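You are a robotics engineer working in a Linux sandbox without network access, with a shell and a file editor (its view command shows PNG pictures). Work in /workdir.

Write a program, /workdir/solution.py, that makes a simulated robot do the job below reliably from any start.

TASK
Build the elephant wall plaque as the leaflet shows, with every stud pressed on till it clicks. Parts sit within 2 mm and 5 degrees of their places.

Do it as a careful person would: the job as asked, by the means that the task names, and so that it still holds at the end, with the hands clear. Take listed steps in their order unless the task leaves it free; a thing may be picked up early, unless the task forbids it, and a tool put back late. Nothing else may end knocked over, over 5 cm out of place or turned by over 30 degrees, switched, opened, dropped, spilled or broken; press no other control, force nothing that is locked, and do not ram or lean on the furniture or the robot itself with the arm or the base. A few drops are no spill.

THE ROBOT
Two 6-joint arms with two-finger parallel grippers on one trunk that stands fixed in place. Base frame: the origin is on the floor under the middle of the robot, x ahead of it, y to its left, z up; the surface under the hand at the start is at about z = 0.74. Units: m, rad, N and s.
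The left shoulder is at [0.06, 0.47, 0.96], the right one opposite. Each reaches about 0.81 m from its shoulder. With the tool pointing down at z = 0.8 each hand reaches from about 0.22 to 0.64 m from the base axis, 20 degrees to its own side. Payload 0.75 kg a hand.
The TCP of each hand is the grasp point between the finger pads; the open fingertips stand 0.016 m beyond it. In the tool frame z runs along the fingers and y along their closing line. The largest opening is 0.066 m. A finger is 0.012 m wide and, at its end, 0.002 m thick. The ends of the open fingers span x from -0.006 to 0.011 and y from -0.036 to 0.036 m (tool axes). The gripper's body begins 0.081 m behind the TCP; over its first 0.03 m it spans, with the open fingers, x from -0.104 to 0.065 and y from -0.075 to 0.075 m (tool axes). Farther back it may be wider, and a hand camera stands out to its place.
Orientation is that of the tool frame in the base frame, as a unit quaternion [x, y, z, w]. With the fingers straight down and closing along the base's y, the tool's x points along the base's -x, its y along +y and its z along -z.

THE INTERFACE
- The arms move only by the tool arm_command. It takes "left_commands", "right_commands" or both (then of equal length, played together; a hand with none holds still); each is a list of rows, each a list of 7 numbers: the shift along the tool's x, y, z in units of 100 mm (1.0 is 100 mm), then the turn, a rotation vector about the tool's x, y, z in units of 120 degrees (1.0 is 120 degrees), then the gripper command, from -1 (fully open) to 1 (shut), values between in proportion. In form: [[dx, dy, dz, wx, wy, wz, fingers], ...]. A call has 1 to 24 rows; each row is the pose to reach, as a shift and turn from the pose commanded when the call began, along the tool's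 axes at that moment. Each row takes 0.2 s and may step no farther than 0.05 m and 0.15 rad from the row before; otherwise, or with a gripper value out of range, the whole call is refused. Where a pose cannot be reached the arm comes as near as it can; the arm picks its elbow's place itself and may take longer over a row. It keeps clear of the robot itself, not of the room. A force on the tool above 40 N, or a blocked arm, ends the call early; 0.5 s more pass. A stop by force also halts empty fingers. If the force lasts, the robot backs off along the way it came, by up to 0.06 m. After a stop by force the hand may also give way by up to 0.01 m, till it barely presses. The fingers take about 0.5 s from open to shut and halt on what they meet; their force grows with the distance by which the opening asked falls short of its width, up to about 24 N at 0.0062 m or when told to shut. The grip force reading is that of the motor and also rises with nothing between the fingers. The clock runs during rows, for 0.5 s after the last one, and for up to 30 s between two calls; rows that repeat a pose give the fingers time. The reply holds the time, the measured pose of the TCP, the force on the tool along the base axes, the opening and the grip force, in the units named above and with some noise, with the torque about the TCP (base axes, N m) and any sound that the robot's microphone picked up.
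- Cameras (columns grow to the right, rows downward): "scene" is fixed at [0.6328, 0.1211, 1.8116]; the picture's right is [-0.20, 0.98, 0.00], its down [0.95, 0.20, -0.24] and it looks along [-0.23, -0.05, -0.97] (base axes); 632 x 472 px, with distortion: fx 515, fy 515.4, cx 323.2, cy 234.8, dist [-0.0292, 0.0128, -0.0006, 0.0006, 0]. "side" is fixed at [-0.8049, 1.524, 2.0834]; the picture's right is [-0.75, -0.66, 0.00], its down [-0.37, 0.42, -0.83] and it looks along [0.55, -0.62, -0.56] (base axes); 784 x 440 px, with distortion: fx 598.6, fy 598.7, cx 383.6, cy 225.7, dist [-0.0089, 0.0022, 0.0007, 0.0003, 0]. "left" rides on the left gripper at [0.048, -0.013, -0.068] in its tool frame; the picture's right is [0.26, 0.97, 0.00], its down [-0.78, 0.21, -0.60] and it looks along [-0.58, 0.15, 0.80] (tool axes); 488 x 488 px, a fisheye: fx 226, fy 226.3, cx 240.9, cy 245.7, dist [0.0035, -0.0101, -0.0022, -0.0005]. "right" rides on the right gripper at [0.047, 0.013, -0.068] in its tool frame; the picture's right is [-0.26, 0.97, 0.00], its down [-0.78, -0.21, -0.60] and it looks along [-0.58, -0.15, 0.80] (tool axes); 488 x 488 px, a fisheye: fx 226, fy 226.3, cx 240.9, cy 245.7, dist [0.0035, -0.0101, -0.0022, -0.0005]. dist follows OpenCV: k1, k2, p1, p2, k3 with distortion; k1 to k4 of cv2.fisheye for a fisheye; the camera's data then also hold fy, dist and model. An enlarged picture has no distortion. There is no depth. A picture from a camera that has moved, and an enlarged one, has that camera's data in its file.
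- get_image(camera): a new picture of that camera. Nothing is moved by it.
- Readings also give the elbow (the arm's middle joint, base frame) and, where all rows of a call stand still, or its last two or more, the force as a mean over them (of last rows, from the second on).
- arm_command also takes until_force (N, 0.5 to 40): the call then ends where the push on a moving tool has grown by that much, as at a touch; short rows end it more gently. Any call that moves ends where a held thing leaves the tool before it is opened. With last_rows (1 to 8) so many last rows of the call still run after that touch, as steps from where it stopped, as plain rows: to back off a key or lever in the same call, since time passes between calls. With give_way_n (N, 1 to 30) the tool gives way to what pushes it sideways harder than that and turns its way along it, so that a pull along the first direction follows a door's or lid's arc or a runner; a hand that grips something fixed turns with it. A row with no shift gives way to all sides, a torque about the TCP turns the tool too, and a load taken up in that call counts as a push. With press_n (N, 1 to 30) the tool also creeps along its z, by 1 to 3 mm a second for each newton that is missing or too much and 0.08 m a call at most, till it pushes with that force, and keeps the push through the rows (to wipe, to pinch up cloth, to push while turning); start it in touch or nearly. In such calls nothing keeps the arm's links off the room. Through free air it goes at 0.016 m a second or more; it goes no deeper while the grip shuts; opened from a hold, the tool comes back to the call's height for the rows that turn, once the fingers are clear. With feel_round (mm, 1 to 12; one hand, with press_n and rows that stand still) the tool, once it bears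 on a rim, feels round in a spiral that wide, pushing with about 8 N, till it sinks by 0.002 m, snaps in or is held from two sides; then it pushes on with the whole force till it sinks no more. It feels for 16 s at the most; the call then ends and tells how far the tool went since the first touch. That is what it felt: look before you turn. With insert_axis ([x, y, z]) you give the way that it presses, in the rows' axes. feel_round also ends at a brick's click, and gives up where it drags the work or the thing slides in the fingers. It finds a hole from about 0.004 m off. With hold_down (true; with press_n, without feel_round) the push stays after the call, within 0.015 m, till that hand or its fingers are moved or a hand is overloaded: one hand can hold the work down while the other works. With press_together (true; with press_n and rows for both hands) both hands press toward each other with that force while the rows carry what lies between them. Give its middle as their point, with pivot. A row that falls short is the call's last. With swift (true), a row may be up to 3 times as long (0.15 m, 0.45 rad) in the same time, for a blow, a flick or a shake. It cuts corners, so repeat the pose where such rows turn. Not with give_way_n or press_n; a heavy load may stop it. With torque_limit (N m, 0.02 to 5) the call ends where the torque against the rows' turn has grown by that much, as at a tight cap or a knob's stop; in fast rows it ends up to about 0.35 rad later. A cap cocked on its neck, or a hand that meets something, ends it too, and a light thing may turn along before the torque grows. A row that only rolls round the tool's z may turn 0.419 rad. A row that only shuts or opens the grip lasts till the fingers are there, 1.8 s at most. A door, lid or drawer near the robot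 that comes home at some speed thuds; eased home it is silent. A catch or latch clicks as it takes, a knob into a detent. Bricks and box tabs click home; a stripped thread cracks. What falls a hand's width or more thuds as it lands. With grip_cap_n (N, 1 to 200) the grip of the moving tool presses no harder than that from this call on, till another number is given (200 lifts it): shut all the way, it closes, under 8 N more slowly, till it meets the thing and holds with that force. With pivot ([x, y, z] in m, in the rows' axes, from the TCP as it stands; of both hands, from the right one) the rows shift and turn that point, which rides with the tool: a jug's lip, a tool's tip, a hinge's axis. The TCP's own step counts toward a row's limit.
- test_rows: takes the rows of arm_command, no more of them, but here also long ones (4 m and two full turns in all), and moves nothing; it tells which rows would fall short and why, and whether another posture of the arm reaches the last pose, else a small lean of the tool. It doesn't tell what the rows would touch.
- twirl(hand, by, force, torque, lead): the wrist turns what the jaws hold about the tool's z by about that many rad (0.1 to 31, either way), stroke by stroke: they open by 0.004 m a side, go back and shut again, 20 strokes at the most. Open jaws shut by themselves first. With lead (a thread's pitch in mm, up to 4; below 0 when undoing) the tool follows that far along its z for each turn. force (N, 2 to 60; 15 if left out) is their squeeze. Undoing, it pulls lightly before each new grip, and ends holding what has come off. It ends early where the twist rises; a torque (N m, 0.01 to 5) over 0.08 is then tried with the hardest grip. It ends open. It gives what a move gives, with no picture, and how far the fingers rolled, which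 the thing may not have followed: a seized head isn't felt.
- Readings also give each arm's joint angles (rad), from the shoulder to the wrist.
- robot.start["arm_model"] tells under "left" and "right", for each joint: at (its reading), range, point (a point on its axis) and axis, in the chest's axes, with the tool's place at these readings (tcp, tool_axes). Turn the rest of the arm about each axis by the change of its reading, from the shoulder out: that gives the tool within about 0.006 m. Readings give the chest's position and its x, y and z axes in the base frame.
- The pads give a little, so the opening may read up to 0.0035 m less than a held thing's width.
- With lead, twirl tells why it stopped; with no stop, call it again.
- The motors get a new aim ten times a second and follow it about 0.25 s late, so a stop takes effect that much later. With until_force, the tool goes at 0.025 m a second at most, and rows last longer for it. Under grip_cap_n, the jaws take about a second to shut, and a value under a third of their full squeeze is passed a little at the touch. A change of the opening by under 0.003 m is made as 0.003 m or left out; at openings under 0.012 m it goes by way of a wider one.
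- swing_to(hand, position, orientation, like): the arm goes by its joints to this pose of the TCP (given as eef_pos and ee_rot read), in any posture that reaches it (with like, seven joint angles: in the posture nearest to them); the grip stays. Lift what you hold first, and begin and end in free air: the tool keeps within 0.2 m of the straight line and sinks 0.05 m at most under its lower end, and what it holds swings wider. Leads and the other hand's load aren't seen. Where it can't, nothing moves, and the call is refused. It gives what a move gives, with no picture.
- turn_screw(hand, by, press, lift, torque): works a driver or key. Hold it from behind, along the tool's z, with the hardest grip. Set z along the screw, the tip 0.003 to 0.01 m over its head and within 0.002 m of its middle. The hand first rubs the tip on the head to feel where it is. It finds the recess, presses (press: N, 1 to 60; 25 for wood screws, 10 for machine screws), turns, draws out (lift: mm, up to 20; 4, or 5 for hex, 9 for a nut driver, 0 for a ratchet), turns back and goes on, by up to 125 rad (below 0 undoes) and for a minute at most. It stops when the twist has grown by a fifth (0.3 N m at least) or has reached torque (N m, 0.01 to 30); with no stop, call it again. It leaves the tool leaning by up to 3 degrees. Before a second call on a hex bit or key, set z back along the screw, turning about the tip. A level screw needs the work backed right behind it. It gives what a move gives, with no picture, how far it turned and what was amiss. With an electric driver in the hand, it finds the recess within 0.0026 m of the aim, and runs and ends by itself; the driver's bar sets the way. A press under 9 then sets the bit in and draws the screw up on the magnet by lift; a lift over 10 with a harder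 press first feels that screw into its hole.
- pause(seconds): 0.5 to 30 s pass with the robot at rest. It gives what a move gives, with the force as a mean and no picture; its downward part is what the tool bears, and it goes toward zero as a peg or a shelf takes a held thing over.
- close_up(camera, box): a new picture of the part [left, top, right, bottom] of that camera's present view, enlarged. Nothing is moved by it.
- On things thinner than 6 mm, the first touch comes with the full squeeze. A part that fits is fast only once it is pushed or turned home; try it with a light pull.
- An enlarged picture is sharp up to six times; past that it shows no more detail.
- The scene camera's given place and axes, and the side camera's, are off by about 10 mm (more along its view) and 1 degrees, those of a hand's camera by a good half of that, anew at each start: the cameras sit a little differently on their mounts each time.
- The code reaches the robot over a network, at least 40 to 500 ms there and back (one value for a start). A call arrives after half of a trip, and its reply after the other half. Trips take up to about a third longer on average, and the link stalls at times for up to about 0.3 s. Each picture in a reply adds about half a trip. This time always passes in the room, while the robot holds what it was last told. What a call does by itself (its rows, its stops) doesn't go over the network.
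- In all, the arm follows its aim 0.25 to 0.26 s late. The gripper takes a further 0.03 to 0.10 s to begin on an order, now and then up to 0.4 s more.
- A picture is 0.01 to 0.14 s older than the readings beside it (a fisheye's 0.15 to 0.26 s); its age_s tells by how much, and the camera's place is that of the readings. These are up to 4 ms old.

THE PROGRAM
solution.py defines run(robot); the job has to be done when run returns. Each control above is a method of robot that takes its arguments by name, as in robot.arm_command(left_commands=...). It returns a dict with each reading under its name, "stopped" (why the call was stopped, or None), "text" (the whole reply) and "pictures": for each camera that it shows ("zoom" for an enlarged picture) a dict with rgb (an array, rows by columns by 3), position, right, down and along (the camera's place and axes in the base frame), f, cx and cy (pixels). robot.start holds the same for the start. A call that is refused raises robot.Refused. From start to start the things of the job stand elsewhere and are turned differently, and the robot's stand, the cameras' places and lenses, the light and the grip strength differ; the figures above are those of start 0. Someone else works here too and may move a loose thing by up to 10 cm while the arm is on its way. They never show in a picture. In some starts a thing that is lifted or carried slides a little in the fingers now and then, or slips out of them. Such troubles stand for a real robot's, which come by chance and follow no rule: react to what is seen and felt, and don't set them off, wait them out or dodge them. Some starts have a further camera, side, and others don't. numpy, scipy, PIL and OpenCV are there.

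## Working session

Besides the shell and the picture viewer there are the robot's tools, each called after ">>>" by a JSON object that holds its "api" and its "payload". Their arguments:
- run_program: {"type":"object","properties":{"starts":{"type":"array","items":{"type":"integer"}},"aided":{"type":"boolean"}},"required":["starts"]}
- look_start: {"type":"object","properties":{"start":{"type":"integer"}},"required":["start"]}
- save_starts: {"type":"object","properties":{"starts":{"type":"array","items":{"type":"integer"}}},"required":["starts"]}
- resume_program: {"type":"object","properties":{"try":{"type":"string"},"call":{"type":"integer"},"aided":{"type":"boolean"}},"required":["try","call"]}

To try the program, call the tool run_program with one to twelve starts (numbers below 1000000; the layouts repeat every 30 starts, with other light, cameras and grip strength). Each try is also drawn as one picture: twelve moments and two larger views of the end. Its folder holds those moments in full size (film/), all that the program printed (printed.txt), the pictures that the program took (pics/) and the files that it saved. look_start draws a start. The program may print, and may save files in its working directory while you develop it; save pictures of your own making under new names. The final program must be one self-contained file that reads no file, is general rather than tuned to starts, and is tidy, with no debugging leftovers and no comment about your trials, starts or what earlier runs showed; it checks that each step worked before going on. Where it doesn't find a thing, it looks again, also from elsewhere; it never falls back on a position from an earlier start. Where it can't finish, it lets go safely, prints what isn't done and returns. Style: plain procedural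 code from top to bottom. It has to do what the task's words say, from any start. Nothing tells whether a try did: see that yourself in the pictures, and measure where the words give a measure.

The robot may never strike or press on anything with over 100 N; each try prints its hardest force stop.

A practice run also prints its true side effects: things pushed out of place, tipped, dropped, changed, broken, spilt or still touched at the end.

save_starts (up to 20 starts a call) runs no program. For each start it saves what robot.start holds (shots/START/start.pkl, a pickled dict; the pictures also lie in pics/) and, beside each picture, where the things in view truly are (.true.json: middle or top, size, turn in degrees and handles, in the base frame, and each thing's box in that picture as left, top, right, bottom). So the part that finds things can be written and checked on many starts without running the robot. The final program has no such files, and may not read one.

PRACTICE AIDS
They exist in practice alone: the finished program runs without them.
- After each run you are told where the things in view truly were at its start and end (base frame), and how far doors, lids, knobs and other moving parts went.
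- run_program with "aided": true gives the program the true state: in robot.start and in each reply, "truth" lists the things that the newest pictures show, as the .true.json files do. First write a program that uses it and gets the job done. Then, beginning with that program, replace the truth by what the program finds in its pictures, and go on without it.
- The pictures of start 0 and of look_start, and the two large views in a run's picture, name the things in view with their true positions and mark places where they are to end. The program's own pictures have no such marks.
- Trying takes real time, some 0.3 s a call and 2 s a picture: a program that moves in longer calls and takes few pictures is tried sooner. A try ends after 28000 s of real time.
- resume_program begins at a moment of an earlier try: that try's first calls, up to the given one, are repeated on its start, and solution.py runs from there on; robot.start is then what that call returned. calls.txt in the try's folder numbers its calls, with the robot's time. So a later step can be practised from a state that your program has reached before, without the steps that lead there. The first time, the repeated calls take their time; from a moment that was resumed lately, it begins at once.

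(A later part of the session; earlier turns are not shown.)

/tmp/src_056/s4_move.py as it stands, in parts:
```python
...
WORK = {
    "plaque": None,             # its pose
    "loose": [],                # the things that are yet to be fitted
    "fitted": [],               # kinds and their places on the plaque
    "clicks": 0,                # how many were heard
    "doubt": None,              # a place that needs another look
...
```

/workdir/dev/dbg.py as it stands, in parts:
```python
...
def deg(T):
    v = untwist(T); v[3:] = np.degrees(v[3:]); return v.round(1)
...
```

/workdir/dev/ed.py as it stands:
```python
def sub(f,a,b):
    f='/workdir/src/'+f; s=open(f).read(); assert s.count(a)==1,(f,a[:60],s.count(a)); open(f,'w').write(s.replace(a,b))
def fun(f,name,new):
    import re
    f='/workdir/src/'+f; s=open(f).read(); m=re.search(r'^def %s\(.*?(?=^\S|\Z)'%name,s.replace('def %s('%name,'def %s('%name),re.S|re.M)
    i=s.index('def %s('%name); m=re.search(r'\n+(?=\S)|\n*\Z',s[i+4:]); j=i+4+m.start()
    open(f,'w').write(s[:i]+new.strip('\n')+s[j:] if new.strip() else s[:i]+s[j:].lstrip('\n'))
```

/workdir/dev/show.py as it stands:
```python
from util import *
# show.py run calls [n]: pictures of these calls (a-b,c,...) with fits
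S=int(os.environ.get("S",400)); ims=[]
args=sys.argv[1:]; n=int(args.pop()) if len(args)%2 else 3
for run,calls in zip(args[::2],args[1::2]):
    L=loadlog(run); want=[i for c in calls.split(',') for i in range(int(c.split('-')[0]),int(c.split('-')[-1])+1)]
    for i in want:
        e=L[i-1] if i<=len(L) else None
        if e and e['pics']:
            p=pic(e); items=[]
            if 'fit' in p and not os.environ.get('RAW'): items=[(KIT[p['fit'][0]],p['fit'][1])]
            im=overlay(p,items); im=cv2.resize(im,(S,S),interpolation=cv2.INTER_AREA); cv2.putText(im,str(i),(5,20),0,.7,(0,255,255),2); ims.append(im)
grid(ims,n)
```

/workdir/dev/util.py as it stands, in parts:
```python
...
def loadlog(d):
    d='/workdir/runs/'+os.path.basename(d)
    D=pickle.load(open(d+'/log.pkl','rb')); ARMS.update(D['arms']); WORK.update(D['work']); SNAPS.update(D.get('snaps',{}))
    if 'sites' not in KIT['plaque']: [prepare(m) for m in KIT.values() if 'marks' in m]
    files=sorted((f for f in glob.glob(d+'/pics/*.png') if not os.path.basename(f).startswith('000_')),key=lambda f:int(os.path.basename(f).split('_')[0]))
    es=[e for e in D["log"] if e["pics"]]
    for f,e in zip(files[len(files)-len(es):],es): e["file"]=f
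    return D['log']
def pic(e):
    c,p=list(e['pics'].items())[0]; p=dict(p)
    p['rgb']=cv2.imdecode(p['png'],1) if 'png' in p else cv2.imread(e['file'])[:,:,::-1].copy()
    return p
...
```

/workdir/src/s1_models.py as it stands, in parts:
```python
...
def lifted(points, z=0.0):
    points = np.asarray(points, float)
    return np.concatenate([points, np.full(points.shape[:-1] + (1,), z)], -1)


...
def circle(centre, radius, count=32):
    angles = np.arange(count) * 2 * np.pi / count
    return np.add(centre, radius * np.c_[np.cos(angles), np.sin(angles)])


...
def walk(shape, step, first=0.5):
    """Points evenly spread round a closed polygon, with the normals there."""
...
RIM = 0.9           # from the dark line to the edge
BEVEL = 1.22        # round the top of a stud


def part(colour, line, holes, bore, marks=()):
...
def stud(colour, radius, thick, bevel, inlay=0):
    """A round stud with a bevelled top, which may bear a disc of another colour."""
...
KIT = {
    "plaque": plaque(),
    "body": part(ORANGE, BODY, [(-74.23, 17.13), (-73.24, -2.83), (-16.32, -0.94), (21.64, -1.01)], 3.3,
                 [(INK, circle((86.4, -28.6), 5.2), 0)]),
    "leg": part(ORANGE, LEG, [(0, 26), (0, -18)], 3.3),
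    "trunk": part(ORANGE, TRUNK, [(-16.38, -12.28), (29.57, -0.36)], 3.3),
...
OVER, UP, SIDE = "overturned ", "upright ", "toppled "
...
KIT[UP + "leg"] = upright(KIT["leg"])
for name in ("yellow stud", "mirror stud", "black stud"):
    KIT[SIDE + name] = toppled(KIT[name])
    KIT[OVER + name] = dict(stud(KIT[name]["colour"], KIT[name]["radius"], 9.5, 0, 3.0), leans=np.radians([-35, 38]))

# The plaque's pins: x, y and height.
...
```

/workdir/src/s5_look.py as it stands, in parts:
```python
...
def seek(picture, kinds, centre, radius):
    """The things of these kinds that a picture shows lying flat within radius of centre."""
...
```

>>> {"api": "run_program", "payload": {"starts": [1,3], "aided": true}}

```text
start 1: the program ran to its end; ended at 417 s after 211 calls; force stops 0; side effects: none; picture: runs/057_start1/film.png
truly, at the start (base frame, m): elephant plaque middle [0.391, 0.117, 0.765], turned 102.0 degrees; elephant body middle [0.336, 0.442, 0.75], turned -89.0 degrees; elephant trunk middle [0.435, 0.506, 0.75], turned -89.0 degrees; red howdah middle [0.553, -0.132, 0.75], turned -89.0 degrees; elephant head middle [0.438, 0.382, 0.75], turned -89.0 degrees; saddle cloth middle [0.531, 0.483, 0.75], turned -112.0 degrees; elephant ear middle [0.691, 0.377, 0.745], turned -16.0 degrees; elephant leg middle [0.358, -0.119, 0.75], turned -89.0 degrees; elephant leg middle [0.345, -0.166, 0.75], turned -89.0 degrees; elephant leg middle [0.36, -0.231, 0.75], turned -89.0 degrees; elephant leg middle [0.361, -0.287, 0.75], turned -89.0 degrees; mirror stud middle [0.481, -0.118, 0.75], turned -89.0 degrees; mirror stud middle [0.482, -0.161, 0.75], turned -89.0 degrees; mirror stud middle [0.515, -0.209, 0.75], turned -80.0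 degrees; mirror stud middle [0.484, -0.249, 0.75], turned -89.0 degrees; mirror stud middle [0.485, -0.291, 0.75], turned -89.0 degrees
truly, at the end (base frame, m): elephant plaque middle [0.391, 0.117, 0.765], turned 102.0 degrees; elephant body middle [0.336, 0.442, 0.75], turned -89.0 degrees; elephant trunk middle [0.435, 0.506, 0.75], turned -89.0 degrees; red howdah middle [0.553, -0.132, 0.75], turned -89.0 degrees; elephant head middle [0.438, 0.382, 0.75], turned -89.0 degrees; saddle cloth middle [0.531, 0.483, 0.75], turned -112.0 degrees; elephant ear middle [0.691, 0.377, 0.745], turned -16.0 degrees; elephant leg middle [0.358, -0.119, 0.75], turned -89.0 degrees; elephant leg middle [0.345, -0.166, 0.75], turned -89.0 degrees; elephant leg middle [0.36, -0.231, 0.75], turned -89.0 degrees; elephant leg middle [0.361, -0.287, 0.75], turned -89.0 degrees; mirror stud middle [0.481, -0.117, 0.75], turned -89.0 degrees; mirror stud middle [0.482, -0.161, 0.75], turned -89.0 degrees; mirror stud middle [0.515, -0.209, 0.75], turned -80.0 degrees; mirror stud middle [0.484, -0.249, 0.75], turned -89.0 degrees; mirror stud middle [0.455, -0.36, 0.745], turned -176.0 degrees
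Not fitted: body, leg, leg, leg, leg, howdah, trunk, cloth, head, ear, yellow stud, yellow stud, yellow stud, yellow stud, mirror stud, mirror stud, mirror stud, mirror stud, mirror stud, black stud.

start 3: the program ran to its end; ended at 338 s after 166 calls; force stops 0; side effects: none; picture: runs/057_start3/film.png
truly, at the start (base frame, m): elephant plaque middle [0.397, 0.086, 0.765], turned -95.0 degrees; elephant body middle [0.292, 0.418, 0.75], turned -89.0 degrees; elephant trunk middle [0.391, 0.481, 0.75], turned -89.0 degrees; red howdah middle [0.493, -0.192, 0.75], turned -88.0 degrees; elephant head middle [0.393, 0.357, 0.75], turned -89.0 degrees; saddle cloth middle [0.502, 0.376, 0.75], turned -64.0 degrees; elephant ear middle [0.657, 0.392, 0.745], turned -152.0 degrees; elephant leg middle [0.298, -0.181, 0.75], turned -88.0 degrees; elephant leg middle [0.299, -0.237, 0.75], turned -88.0 degrees; elephant leg middle [0.301, -0.293, 0.75], turned -88.0 degrees; elephant leg middle [0.303, -0.349, 0.75], turned -88.0 degrees; mirror stud middle [0.421, -0.178, 0.75], turned -88.0 degrees; mirror stud middle [0.434, -0.224, 0.75], turned -61.0 degrees; mirror stud middle [0.466, -0.267, 0.75], turned -26.0 degrees; mirror stud middle [0.425, -0.31, 0.75], turned -88.0 degrees; mirror stud middle [0.427, -0.352, 0.75], turned -88.0 degrees
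truly, at the end (base frame, m): elephant plaque middle [0.397, 0.086, 0.765], turned -95.0 degrees; elephant body middle [0.292, 0.418, 0.75], turned -89.0 degrees; elephant trunk middle [0.391, 0.481, 0.75], turned -89.0 degrees; red howdah middle [0.493, -0.192, 0.75], turned -88.0 degrees; elephant head middle [0.393, 0.357, 0.75], turned -89.0 degrees; saddle cloth middle [0.502, 0.376, 0.75], turned -64.0 degrees; elephant ear middle [0.657, 0.392, 0.745], turned -152.0 degrees; elephant leg middle [0.298, -0.181, 0.75], turned -88.0 degrees; elephant leg middle [0.299, -0.237, 0.75], turned -88.0 degrees; elephant leg middle [0.301, -0.293, 0.75], turned -88.0 degrees; elephant leg middle [0.303, -0.349, 0.75], turned -88.0 degrees; mirror stud middle [0.421, -0.178, 0.75], turned -88.0 degrees; mirror stud middle [0.434, -0.224, 0.75], turned -61.0 degrees; mirror stud middle [0.466, -0.267, 0.75], turned -26.0 degrees; mirror stud middle [0.425, -0.31, 0.75], turned -88.0 degrees; mirror stud middle [0.397, -0.467, 0.745], turned -129.0 degrees
Not fitted: body, leg, leg, leg, leg, howdah, trunk, cloth, head, ear, yellow stud, yellow stud, yellow stud, yellow stud, mirror stud, mirror stud, mirror stud, mirror stud, mirror stud, black stud.
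```

```bash
cd /workdir; for s in 1 3; do grep -v -e TIME -e flip -e calibr -e survey -e 'plaque' runs/057_start$s/dbg.txt | cut -c1-260; echo; done
```

```text
[67] agree [ 0.18  0.07 -0.12]
[83] measure mirror stud outline 57 0.59 [-1.3  1.9  3.   0.2 -0.  -0. ] lines 108 0.75 [-1.2  2.   2.8  0.1  0.  -0. ]
[86] measure mirror stud outline 76 0.79 [-0.2  0.2  0.3  0.4 -0.1  0. ] lines 123 0.85 [-0.2  0.2  0.3  0.   0.  -0. ]
[89] sink s413 15.3/2.4/3 12.1/1.1/3 6.3/0.9/3 0.1/0.6/4
[90] picked mirror stud left 0.1 width 15.4/16.1
[93] measure mirror stud outline 72 0.75 [ 1.7  1.   1.7 -2.   2.6  0.1] lines 131 0.88 [ 1.6  1.   2.  -3.2  1.6  0. ]
[93] END 3.5 32
[100] sink s487 19.7/3.0/4 13.6/3.9/4 7.4/3.6/4 0.5/2.5/3
[101] TIPPED mirror stud [ 500.  -332.   801.8  -76.5   81.4  105.2] tip z [ 502.82 -338.36  800.95]
[104] UPSET mirror stud []
[109] FOUND []
[109] TROUBLE Traceback (most recent call last):
  File "solution.py", line 2145, in build
    thing = max(found, key=lambda t: t["merit"])
ValueError: max() iterable argument is empty

[115] measure yellow stud outline 96 1.00 [-0.   0.5  2.3 -0.1  0.1  0. ] lines 144 1.00 [ 0.   0.5  2.6 -0.  -0.1  0. ]
[118] measure yellow stud outline 96 1.00 [-0.1  0.3  0.  -0.1  0.2 -0. ] lines 144 1.00 [-0.1  0.4  0.2  0.  -0.1  0. ]
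[121] sink s405 16.9/1.7/4 12.4/0.5/3 6.0/0.3/4 -0.4/0.7/2
[122] picked yellow stud left -0.4 width 19.1/20.0
[125] measure yellow stud outline 83 0.86 [ 0.8 -1.2  0.4  0.2  2.9 -0. ] lines 143 0.99 [ 0.8 -1.2  0.6  0.1  2.9 -0. ]
[125] END 3.5 59
[130] sink s488 17.6/2.2/5 11.8/2.0/4 4.8/0.5/4 -0.4/0.6/5
[131] TIPPED yellow stud [ 497.5 -334.8  800.8  -89.9  -13.8   13.1] tip z [ 499.6  -341.61  799.74]
[134] UPSET yellow stud []
[139] FOUND [('toppled yellow stud', np.float64(0.68), array([ 498.8, -340.7,  773.3,    0. ,   -0. ,  121.1]))]
[148] second [31.49 41.13 28.29 27.96 38.79 39.06 44.55 36.09]
[153] measure toppled yellow stud outline 83 0.69 [-0.2 -0.9 -4.4 -0.1  0.1  5.1] lines 61 0.78 [ 2.4 -0.1 -8.  -6.1  1.8  3.2]
[156] measure toppled yellow stud outline 48 0.40 [ 1.4 -0.1  2.4 -0.  -0.   0.8] lines 51 0.65 [ 1.4 -0.1  0.5 -0.3 -0.  -0.2]
[158] sink s464 16.6/2.4/3 12.6/1.2/3 8.1/0.3/8
[158] TROUBLE  "solution.py", line 2151, in build
    pick_up(robot, arm, thing, index)
    ~~~~~~~^^^^^^^^^^^^^^^^^^^^^^^^^^
  File "solution.py", line 1624, in pick_up
    raise RuntimeError(f"the fingers don't get down beside the {kind}")
RuntimeError: the fingers don't get down beside the toppled yellow stud

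[173] look round [ 496.91 -337.47  761.86] bod0.99 tru0.87 how0.87 hea0.84 ear0.82 leg0.81 leg0.80 leg0.79 clo0.78 leg0.77 yel0.80 yel0.79 yel0.74 mir0.73 mir0.68 mir0.67 mir0.65 mir0.57 bla0.47
[178] measure black stud outline 42 0.88 [-0.7  0.4 -0.2  0.2  0.  -0. ] lines 96 1.00 [-0.6  0.   2.   0.   0.  -0. ]
[181] measure black stud outline 36 0.75 [ 0.2  0.2 -0.4  0.2  0.1  0. ] lines 96 1.00 [ 0.2  0.1 -0.   0.  -0.   0. ]
[184] sink s430 17.8/0.8/3 12.3/1.4/4 5.9/0.9/4 -0.5/0.4/2
[185] picked black stud left -0.5 width 12.0/13.0
[188] measure black stud outline 30 0.62 [-0.4  0.9  2.2  0.4  2.   0. ] lines 87 0.91 [-0.5  0.9  2.4  1.3 -1.   0. ]
[188] END 3.3 89
[195] sink s550 18.7/4.9/4 14.1/5.2/3 7.6/3.1/3 0.1/1.1/2
[196] TIPPED black stud [ 542.8 -283.2  804.4  -77.7   70.1   92.8] tip z [ 545.85 -291.64  802.79]
[199] UPSET black stud []
[205] FOUND []
[205] TROUBLE Traceback (most recent call last):
  File "solution.py", line 2145, in build
    thing = max(found, key=lambda t: t["merit"])
ValueError: max() iterable argument is empty


[69] agree [ 0.13 -0.18 -0.1 ]
[84] measure mirror stud outline 65 0.68 [-0.9  0.6  1.8  0.   0.1  0. ] lines 121 0.79 [-0.9  0.6  1.6  0.1  0.1  0. ]
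[87] measure mirror stud outline 65 0.68 [ 0.1  0.   0.6 -0.1  0.1  0. ] lines 135 0.87 [0.1 0.1 0.2 0.1 0.  0. ]
[91] sink s365 15.0/1.0/3 12.4/1.2/4 6.7/1.0/4 2.5/0.9/4 -0.4/1.1/3
[92] picked mirror stud left -0.4 width 16.0/16.1
[95] measure mirror stud outline 59 0.61 [-1.5 -1.   2.6  5.9 -4.6  0. ] lines 131 0.88 [-1.4 -1.   2.8  2.3 -2.9 -0. ]
[95] END 4.1 33
[101] sink s347 20.0/1.3/4 14.9/2.5/4 10.4/1.5/5 5.4/0.7/4 0.2/0.6/4
[102] TIPPED mirror stud [ 471.4 -406.5  778.8   90.1   25.   -45.9] tip z [ 473.56 -396.97  779.  ]
[105] UPSET mirror stud [([0.399, -0.466, 0.745], 180)]
[109] FOUND []
[109] TROUBLE Traceback (most recent call last):
  File "solution.py", line 2145, in build
    thing = max(found, key=lambda t: t["merit"])
ValueError: max() iterable argument is empty

[115] measure yellow stud outline 87 0.91 [ 1.   0.3  1.2 -0.1  0.1  0. ] lines 144 1.00 [ 1.   0.3  1.1 -0.  -0.1 -0. ]
[118] measure yellow stud outline 90 0.94 [-0.1 -0.1  0.2 -0.1  0.   0. ] lines 153 1.00 [-0.1 -0.1  0.2 -0.  -0.1 -0. ]
[122] sink s318 16.9/1.0/3 12.2/1.5/4 6.6/1.3/3 2.4/1.8/4 -0.5/2.1/4
[123] picked yellow stud left -0.5 width 19.4/20.0
[126] measure yellow stud outline 82 0.85 [ 2.1 -0.9  1.8 -0.7  0.4  0. ] lines 150 0.99 [ 2.1 -0.9  1.8 -0.3  0.9  0. ]
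[126] END 4.1 63
[133] sink s347 20.0/2.3/4 15.7/2.3/5 10.3/3.0/4 5.1/1.7/4 -0.9/1.0/5
[134] TIPPED yellow stud [ 470.9 -406.   780.2  -13.  -122.7  120.7] tip z [ 472.59 -397.88  777.89]
[137] UPSET yellow stud [([0.397, -0.467, 0.745], 180)]
[141] FOUND []
[141] TROUBLE Traceback (most recent call last):
  File "solution.py", line 2145, in build
    thing = max(found, key=lambda t: t["merit"])
ValueError: max() iterable argument is empty

[147] measure black stud outline 0 0.00 [-0. -0.  0.  0. -0. -0.] lines 2 0.02 [-1.4 -3.7 -0.1 -0.   0.   0. ]
[147] TROUBLE ^^^^^^^^
  File "solution.py", line 1616, in pick_up
    find_again(robot, arm, picture, thing)
    ~~~~~~~~~~^^^^^^^^^^^^^^^^^^^^^^^^^^^^
  File "solution.py", line 1601, in find_again
    raise RuntimeError(f"the {thing['kind']} isn't where it was")
RuntimeError: the black stud isn't where it was

[163] look round [ 515.29 -354.57  754.49] bod1.12 tru0.90 how0.88 ear0.87 clo0.86 hea0.82 leg0.82 leg0.80 leg0.79 leg0.78 yel0.85 yel0.84 yel0.83 yel0.76 mir0.69 mir0.62 mir0.59 mir0.53 bla0.35
```

```bash
cd /workdir && S=400 RAW=1 python dev/show.py 057_start3 108-109,140-141,147,152-163 057_start1 139,144-156 5
```

```text
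(no output)
```

View /tmp/a.png

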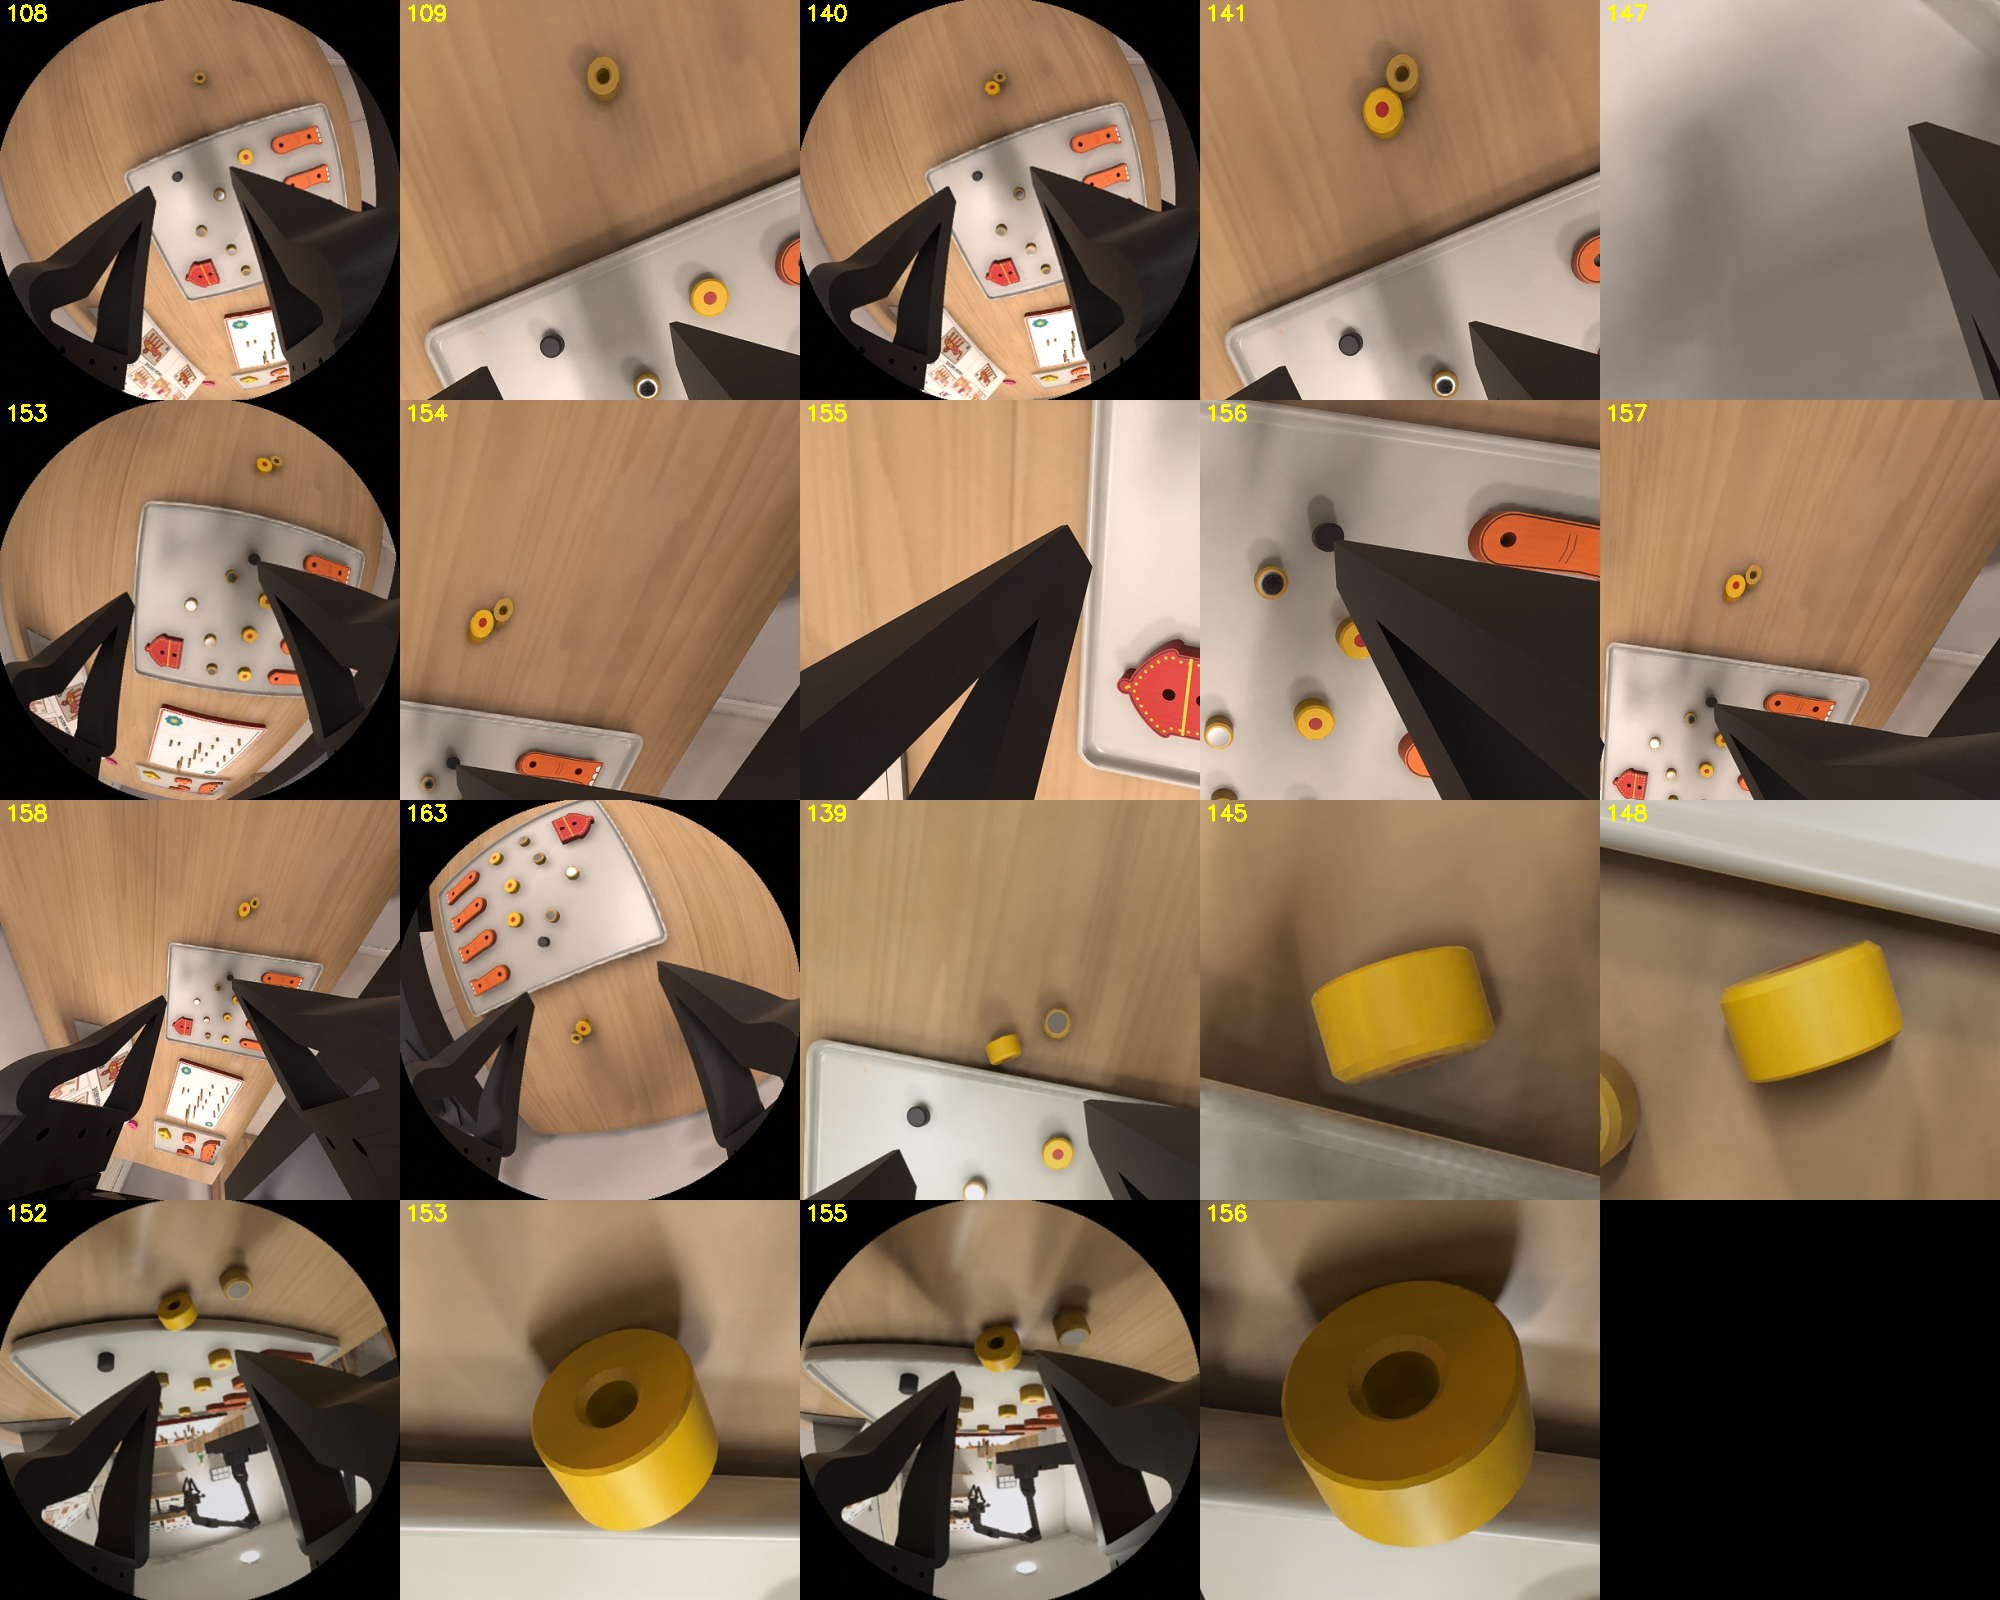

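```bash
cd /workdir && cat > dev/x_.py <<'E'
from util import *
L=loadlog('057_start1')
# fit general circles on the end face in 156
p=pic(L[155]); print(p['rgb'].shape, p['f'], p['fit'][1]['T'][:3,3])
im=p['rgb'][:,:,::-1]; cv2.imwrite('/tmp/a.png', np.hstack([np.clip(im*1.8,0,255).astype(np.uint8), cv2.resize(pic(L[147])['rgb'][:,:,::-1],im.shape[1::-1])]))
E
cd dev && python x_.py
```

```text
(488, 488, 3) 1172.9 [ 496.91 -337.47  765.73]
```

View /tmp/a.png

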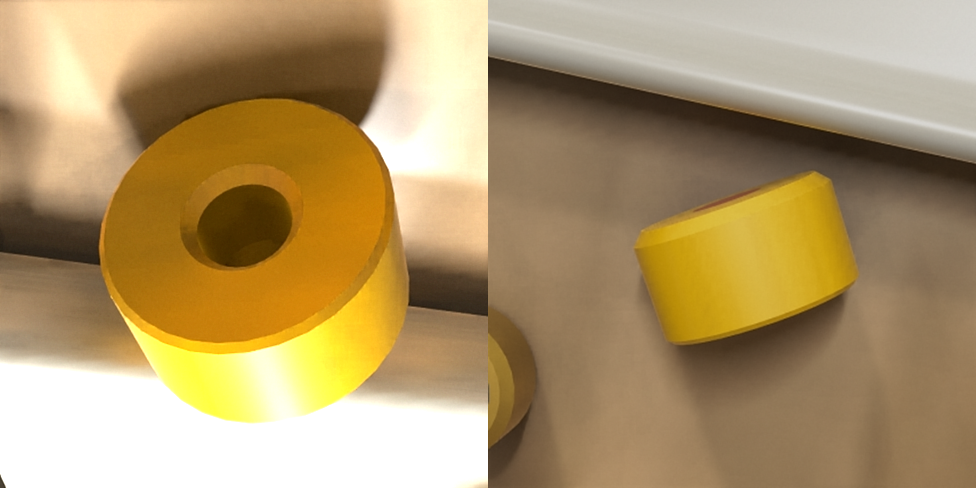

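```bash
cd /workdir && cat > dev/e_.py <<'E'
from ed import *
fun('s1_models.py','toppled','''
def upended(model):
    """A stud that stands on its top and shows its countersunk bore."""
    radius, round_ = model["radius"], circle((0, 0), 1, 48)
    rings = [lifted(r * round_, z) for r, z in ((radius - CHAMFER, 0), (radius, -CHAMFER), (4.15, 0), (3.2, -1))]
    return dict(stud(model["colour"], radius, model["thick"], CHAMFER), sites=np.vstack(rings),
                normals=np.tile(lifted(round_), (4, 1)), leans=np.radians([-35, 36]))


def toppled(model):
    """A stud that lies on its side, its top toward x."""
    radius, half = model["radius"], model["thick"] / 2
    side = np.array([(0, CHAMFER), (CHAMFER, 0), (2 * half - BEVEL, 0), (2 * half, BEVEL)]) * [1, -1] + [-half, radius]
    edge, outward = walk(np.vstack([side * [1, -1], side[::-1]]), 0.7)
    girth, turns = np.interp(edge[:, 0], *side.T), np.linspace(-1, 1, 10)[:, None]
    angle = np.arccos(np.clip(edge[:, 1] / girth, -1, 1))
    angles = np.where(np.abs(outward[:, 0]) > 0.9, angle * np.sign(turns), angle + turns)
    rims = np.stack(np.broadcast_arrays(edge[:, 0], girth * np.cos(angles), girth * np.sin(angles) - radius), -1)
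    arcs = [(x, r * np.sin(a), r * np.cos(a) - radius) for x, r in side for a in np.linspace(-0.9, 0.9, 20)]
    flanks = [(x, y, -5) for y in (radius, -radius) for x in np.linspace(-4, 3.5, 10)]
    normals = np.repeat([(-1, 0), (1, 0), (0, 1), (0, -1)], [40, 40, 10, 10], 0)
    return {"colour": model["colour"], "edge": edge, "thick": 2 * radius, "holes": np.zeros((1, 2)), "rims": rims,
            "outward": lifted(outward), "sites": np.array(arcs + flanks), "normals": lifted(normals),
            "leans": np.radians([-35, -22, 24, 36]),
            "pinches": [((0, 0), angle, 2 * radius, 0) for angle in (np.pi / 2, -np.pi / 2)]}
''')
sub('s1_models.py','''BEVEL = 1.22        # round the top of a stud
''','''BEVEL = 1.22        # round the top of a stud
CHAMFER = 0.5       # round its foot
''')
sub('s1_models.py','''for name in ("yellow stud", "mirror stud", "black stud"):
    KIT[SIDE + name] = toppled(KIT[name])
    KIT[OVER + name] = dict(stud(KIT[name]["colour"], KIT[name]["radius"], 9.5, 0, 3.0), leans=np.radians([-35, 38]))
''','''KIT.update({word + kind: form(model) for kind, model in KIT.items() if kind.endswith("stud")
            for word, form in ((OVER, upended), (SIDE, toppled))})


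def forms_of(kind):
    """The ways that a kind of thing may lie.  The first is the right way up."""
    return [form for form in KIT if form.endswith(kind) or kind.endswith(form) or form.split()[1:] == kind.split()[1:] != []]
''')
E
(cd dev && python e_.py) && cat > dev/x_.py <<'E'
from util import *
for run,calls,kind,c in (('057_start3',(109,141,154,157),'mirror stud',(398,-467,750)),('057_start1',(139,),'yellow stud',(497,-337,750)),('057_start1',(139,),'mirror stud',(455,-360,750)),('056_start133',(1012,1013,1021),'mirror stud',(480,-210,750))):
    L=loadlog(run)
    for k in calls:
        WORK['fitted']=[]; WORK['missed']=[]
        p=pic(L[k-1]); WORK['plaque']=L[k-1]['plaque']
        print(run,k,[(t['kind'][:9],round(t['merit'],2),deg(t['T'])[[0,1,2,5]].round().tolist()) for t in seek(p,[kind,OVER+kind,SIDE+kind],np.array(c,float),50)])
E
cd dev && python x_.py
```

```text
057_start3 109 []
057_start3 141 []
057_start3 154 [('overturne', np.float64(0.33), [453.0, -476.0, 755.0, 0.0]), ('toppled m', np.float64(0.36), [454.0, -473.0, 762.0, 52.0])]
057_start3 157 [('overturne', np.float64(0.3), [454.0, -476.0, 755.0, -0.0]), ('toppled m', np.float64(0.31), [454.0, -473.0, 762.0, 50.0])]
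057_start1 139 [('toppled y', np.float64(0.64), [499.0, -340.0, 773.0, 126.0])]
057_start1 139 [('mirror st', np.float64(0.72), [473.0, -362.0, 762.0, -0.0])]
056_start133 1012 [('toppled m', np.float64(0.68), [499.0, -197.0, 758.0, 142.0])]
056_start133 1013 []
056_start133 1021 [('toppled m', np.float64(0.81), [500.0, -200.0, 761.0, 140.0])]
```

```bash
cd /workdir/dev && sed -i 's/(398,-467,750)/(454,-476,750)/' x_.py && python x_.py | head -4
```

```text
057_start3 109 [('overturne', np.float64(0.79), [454.0, -476.0, 754.0, -0.0])]
057_start3 141 [('overturne', np.float64(0.66), [453.0, -476.0, 755.0, 0.0])]
057_start3 154 [('overturne', np.float64(0.53), [453.0, -476.0, 755.0, -0.0]), ('toppled m', np.float64(0.56), [454.0, -473.0, 763.0, 51.0])]
057_start3 157 [('overturne', np.float64(0.53), [454.0, -475.0, 756.0, -0.0]), ('toppled m', np.float64(0.47), [454.0, -473.0, 762.0, 49.0])]
```

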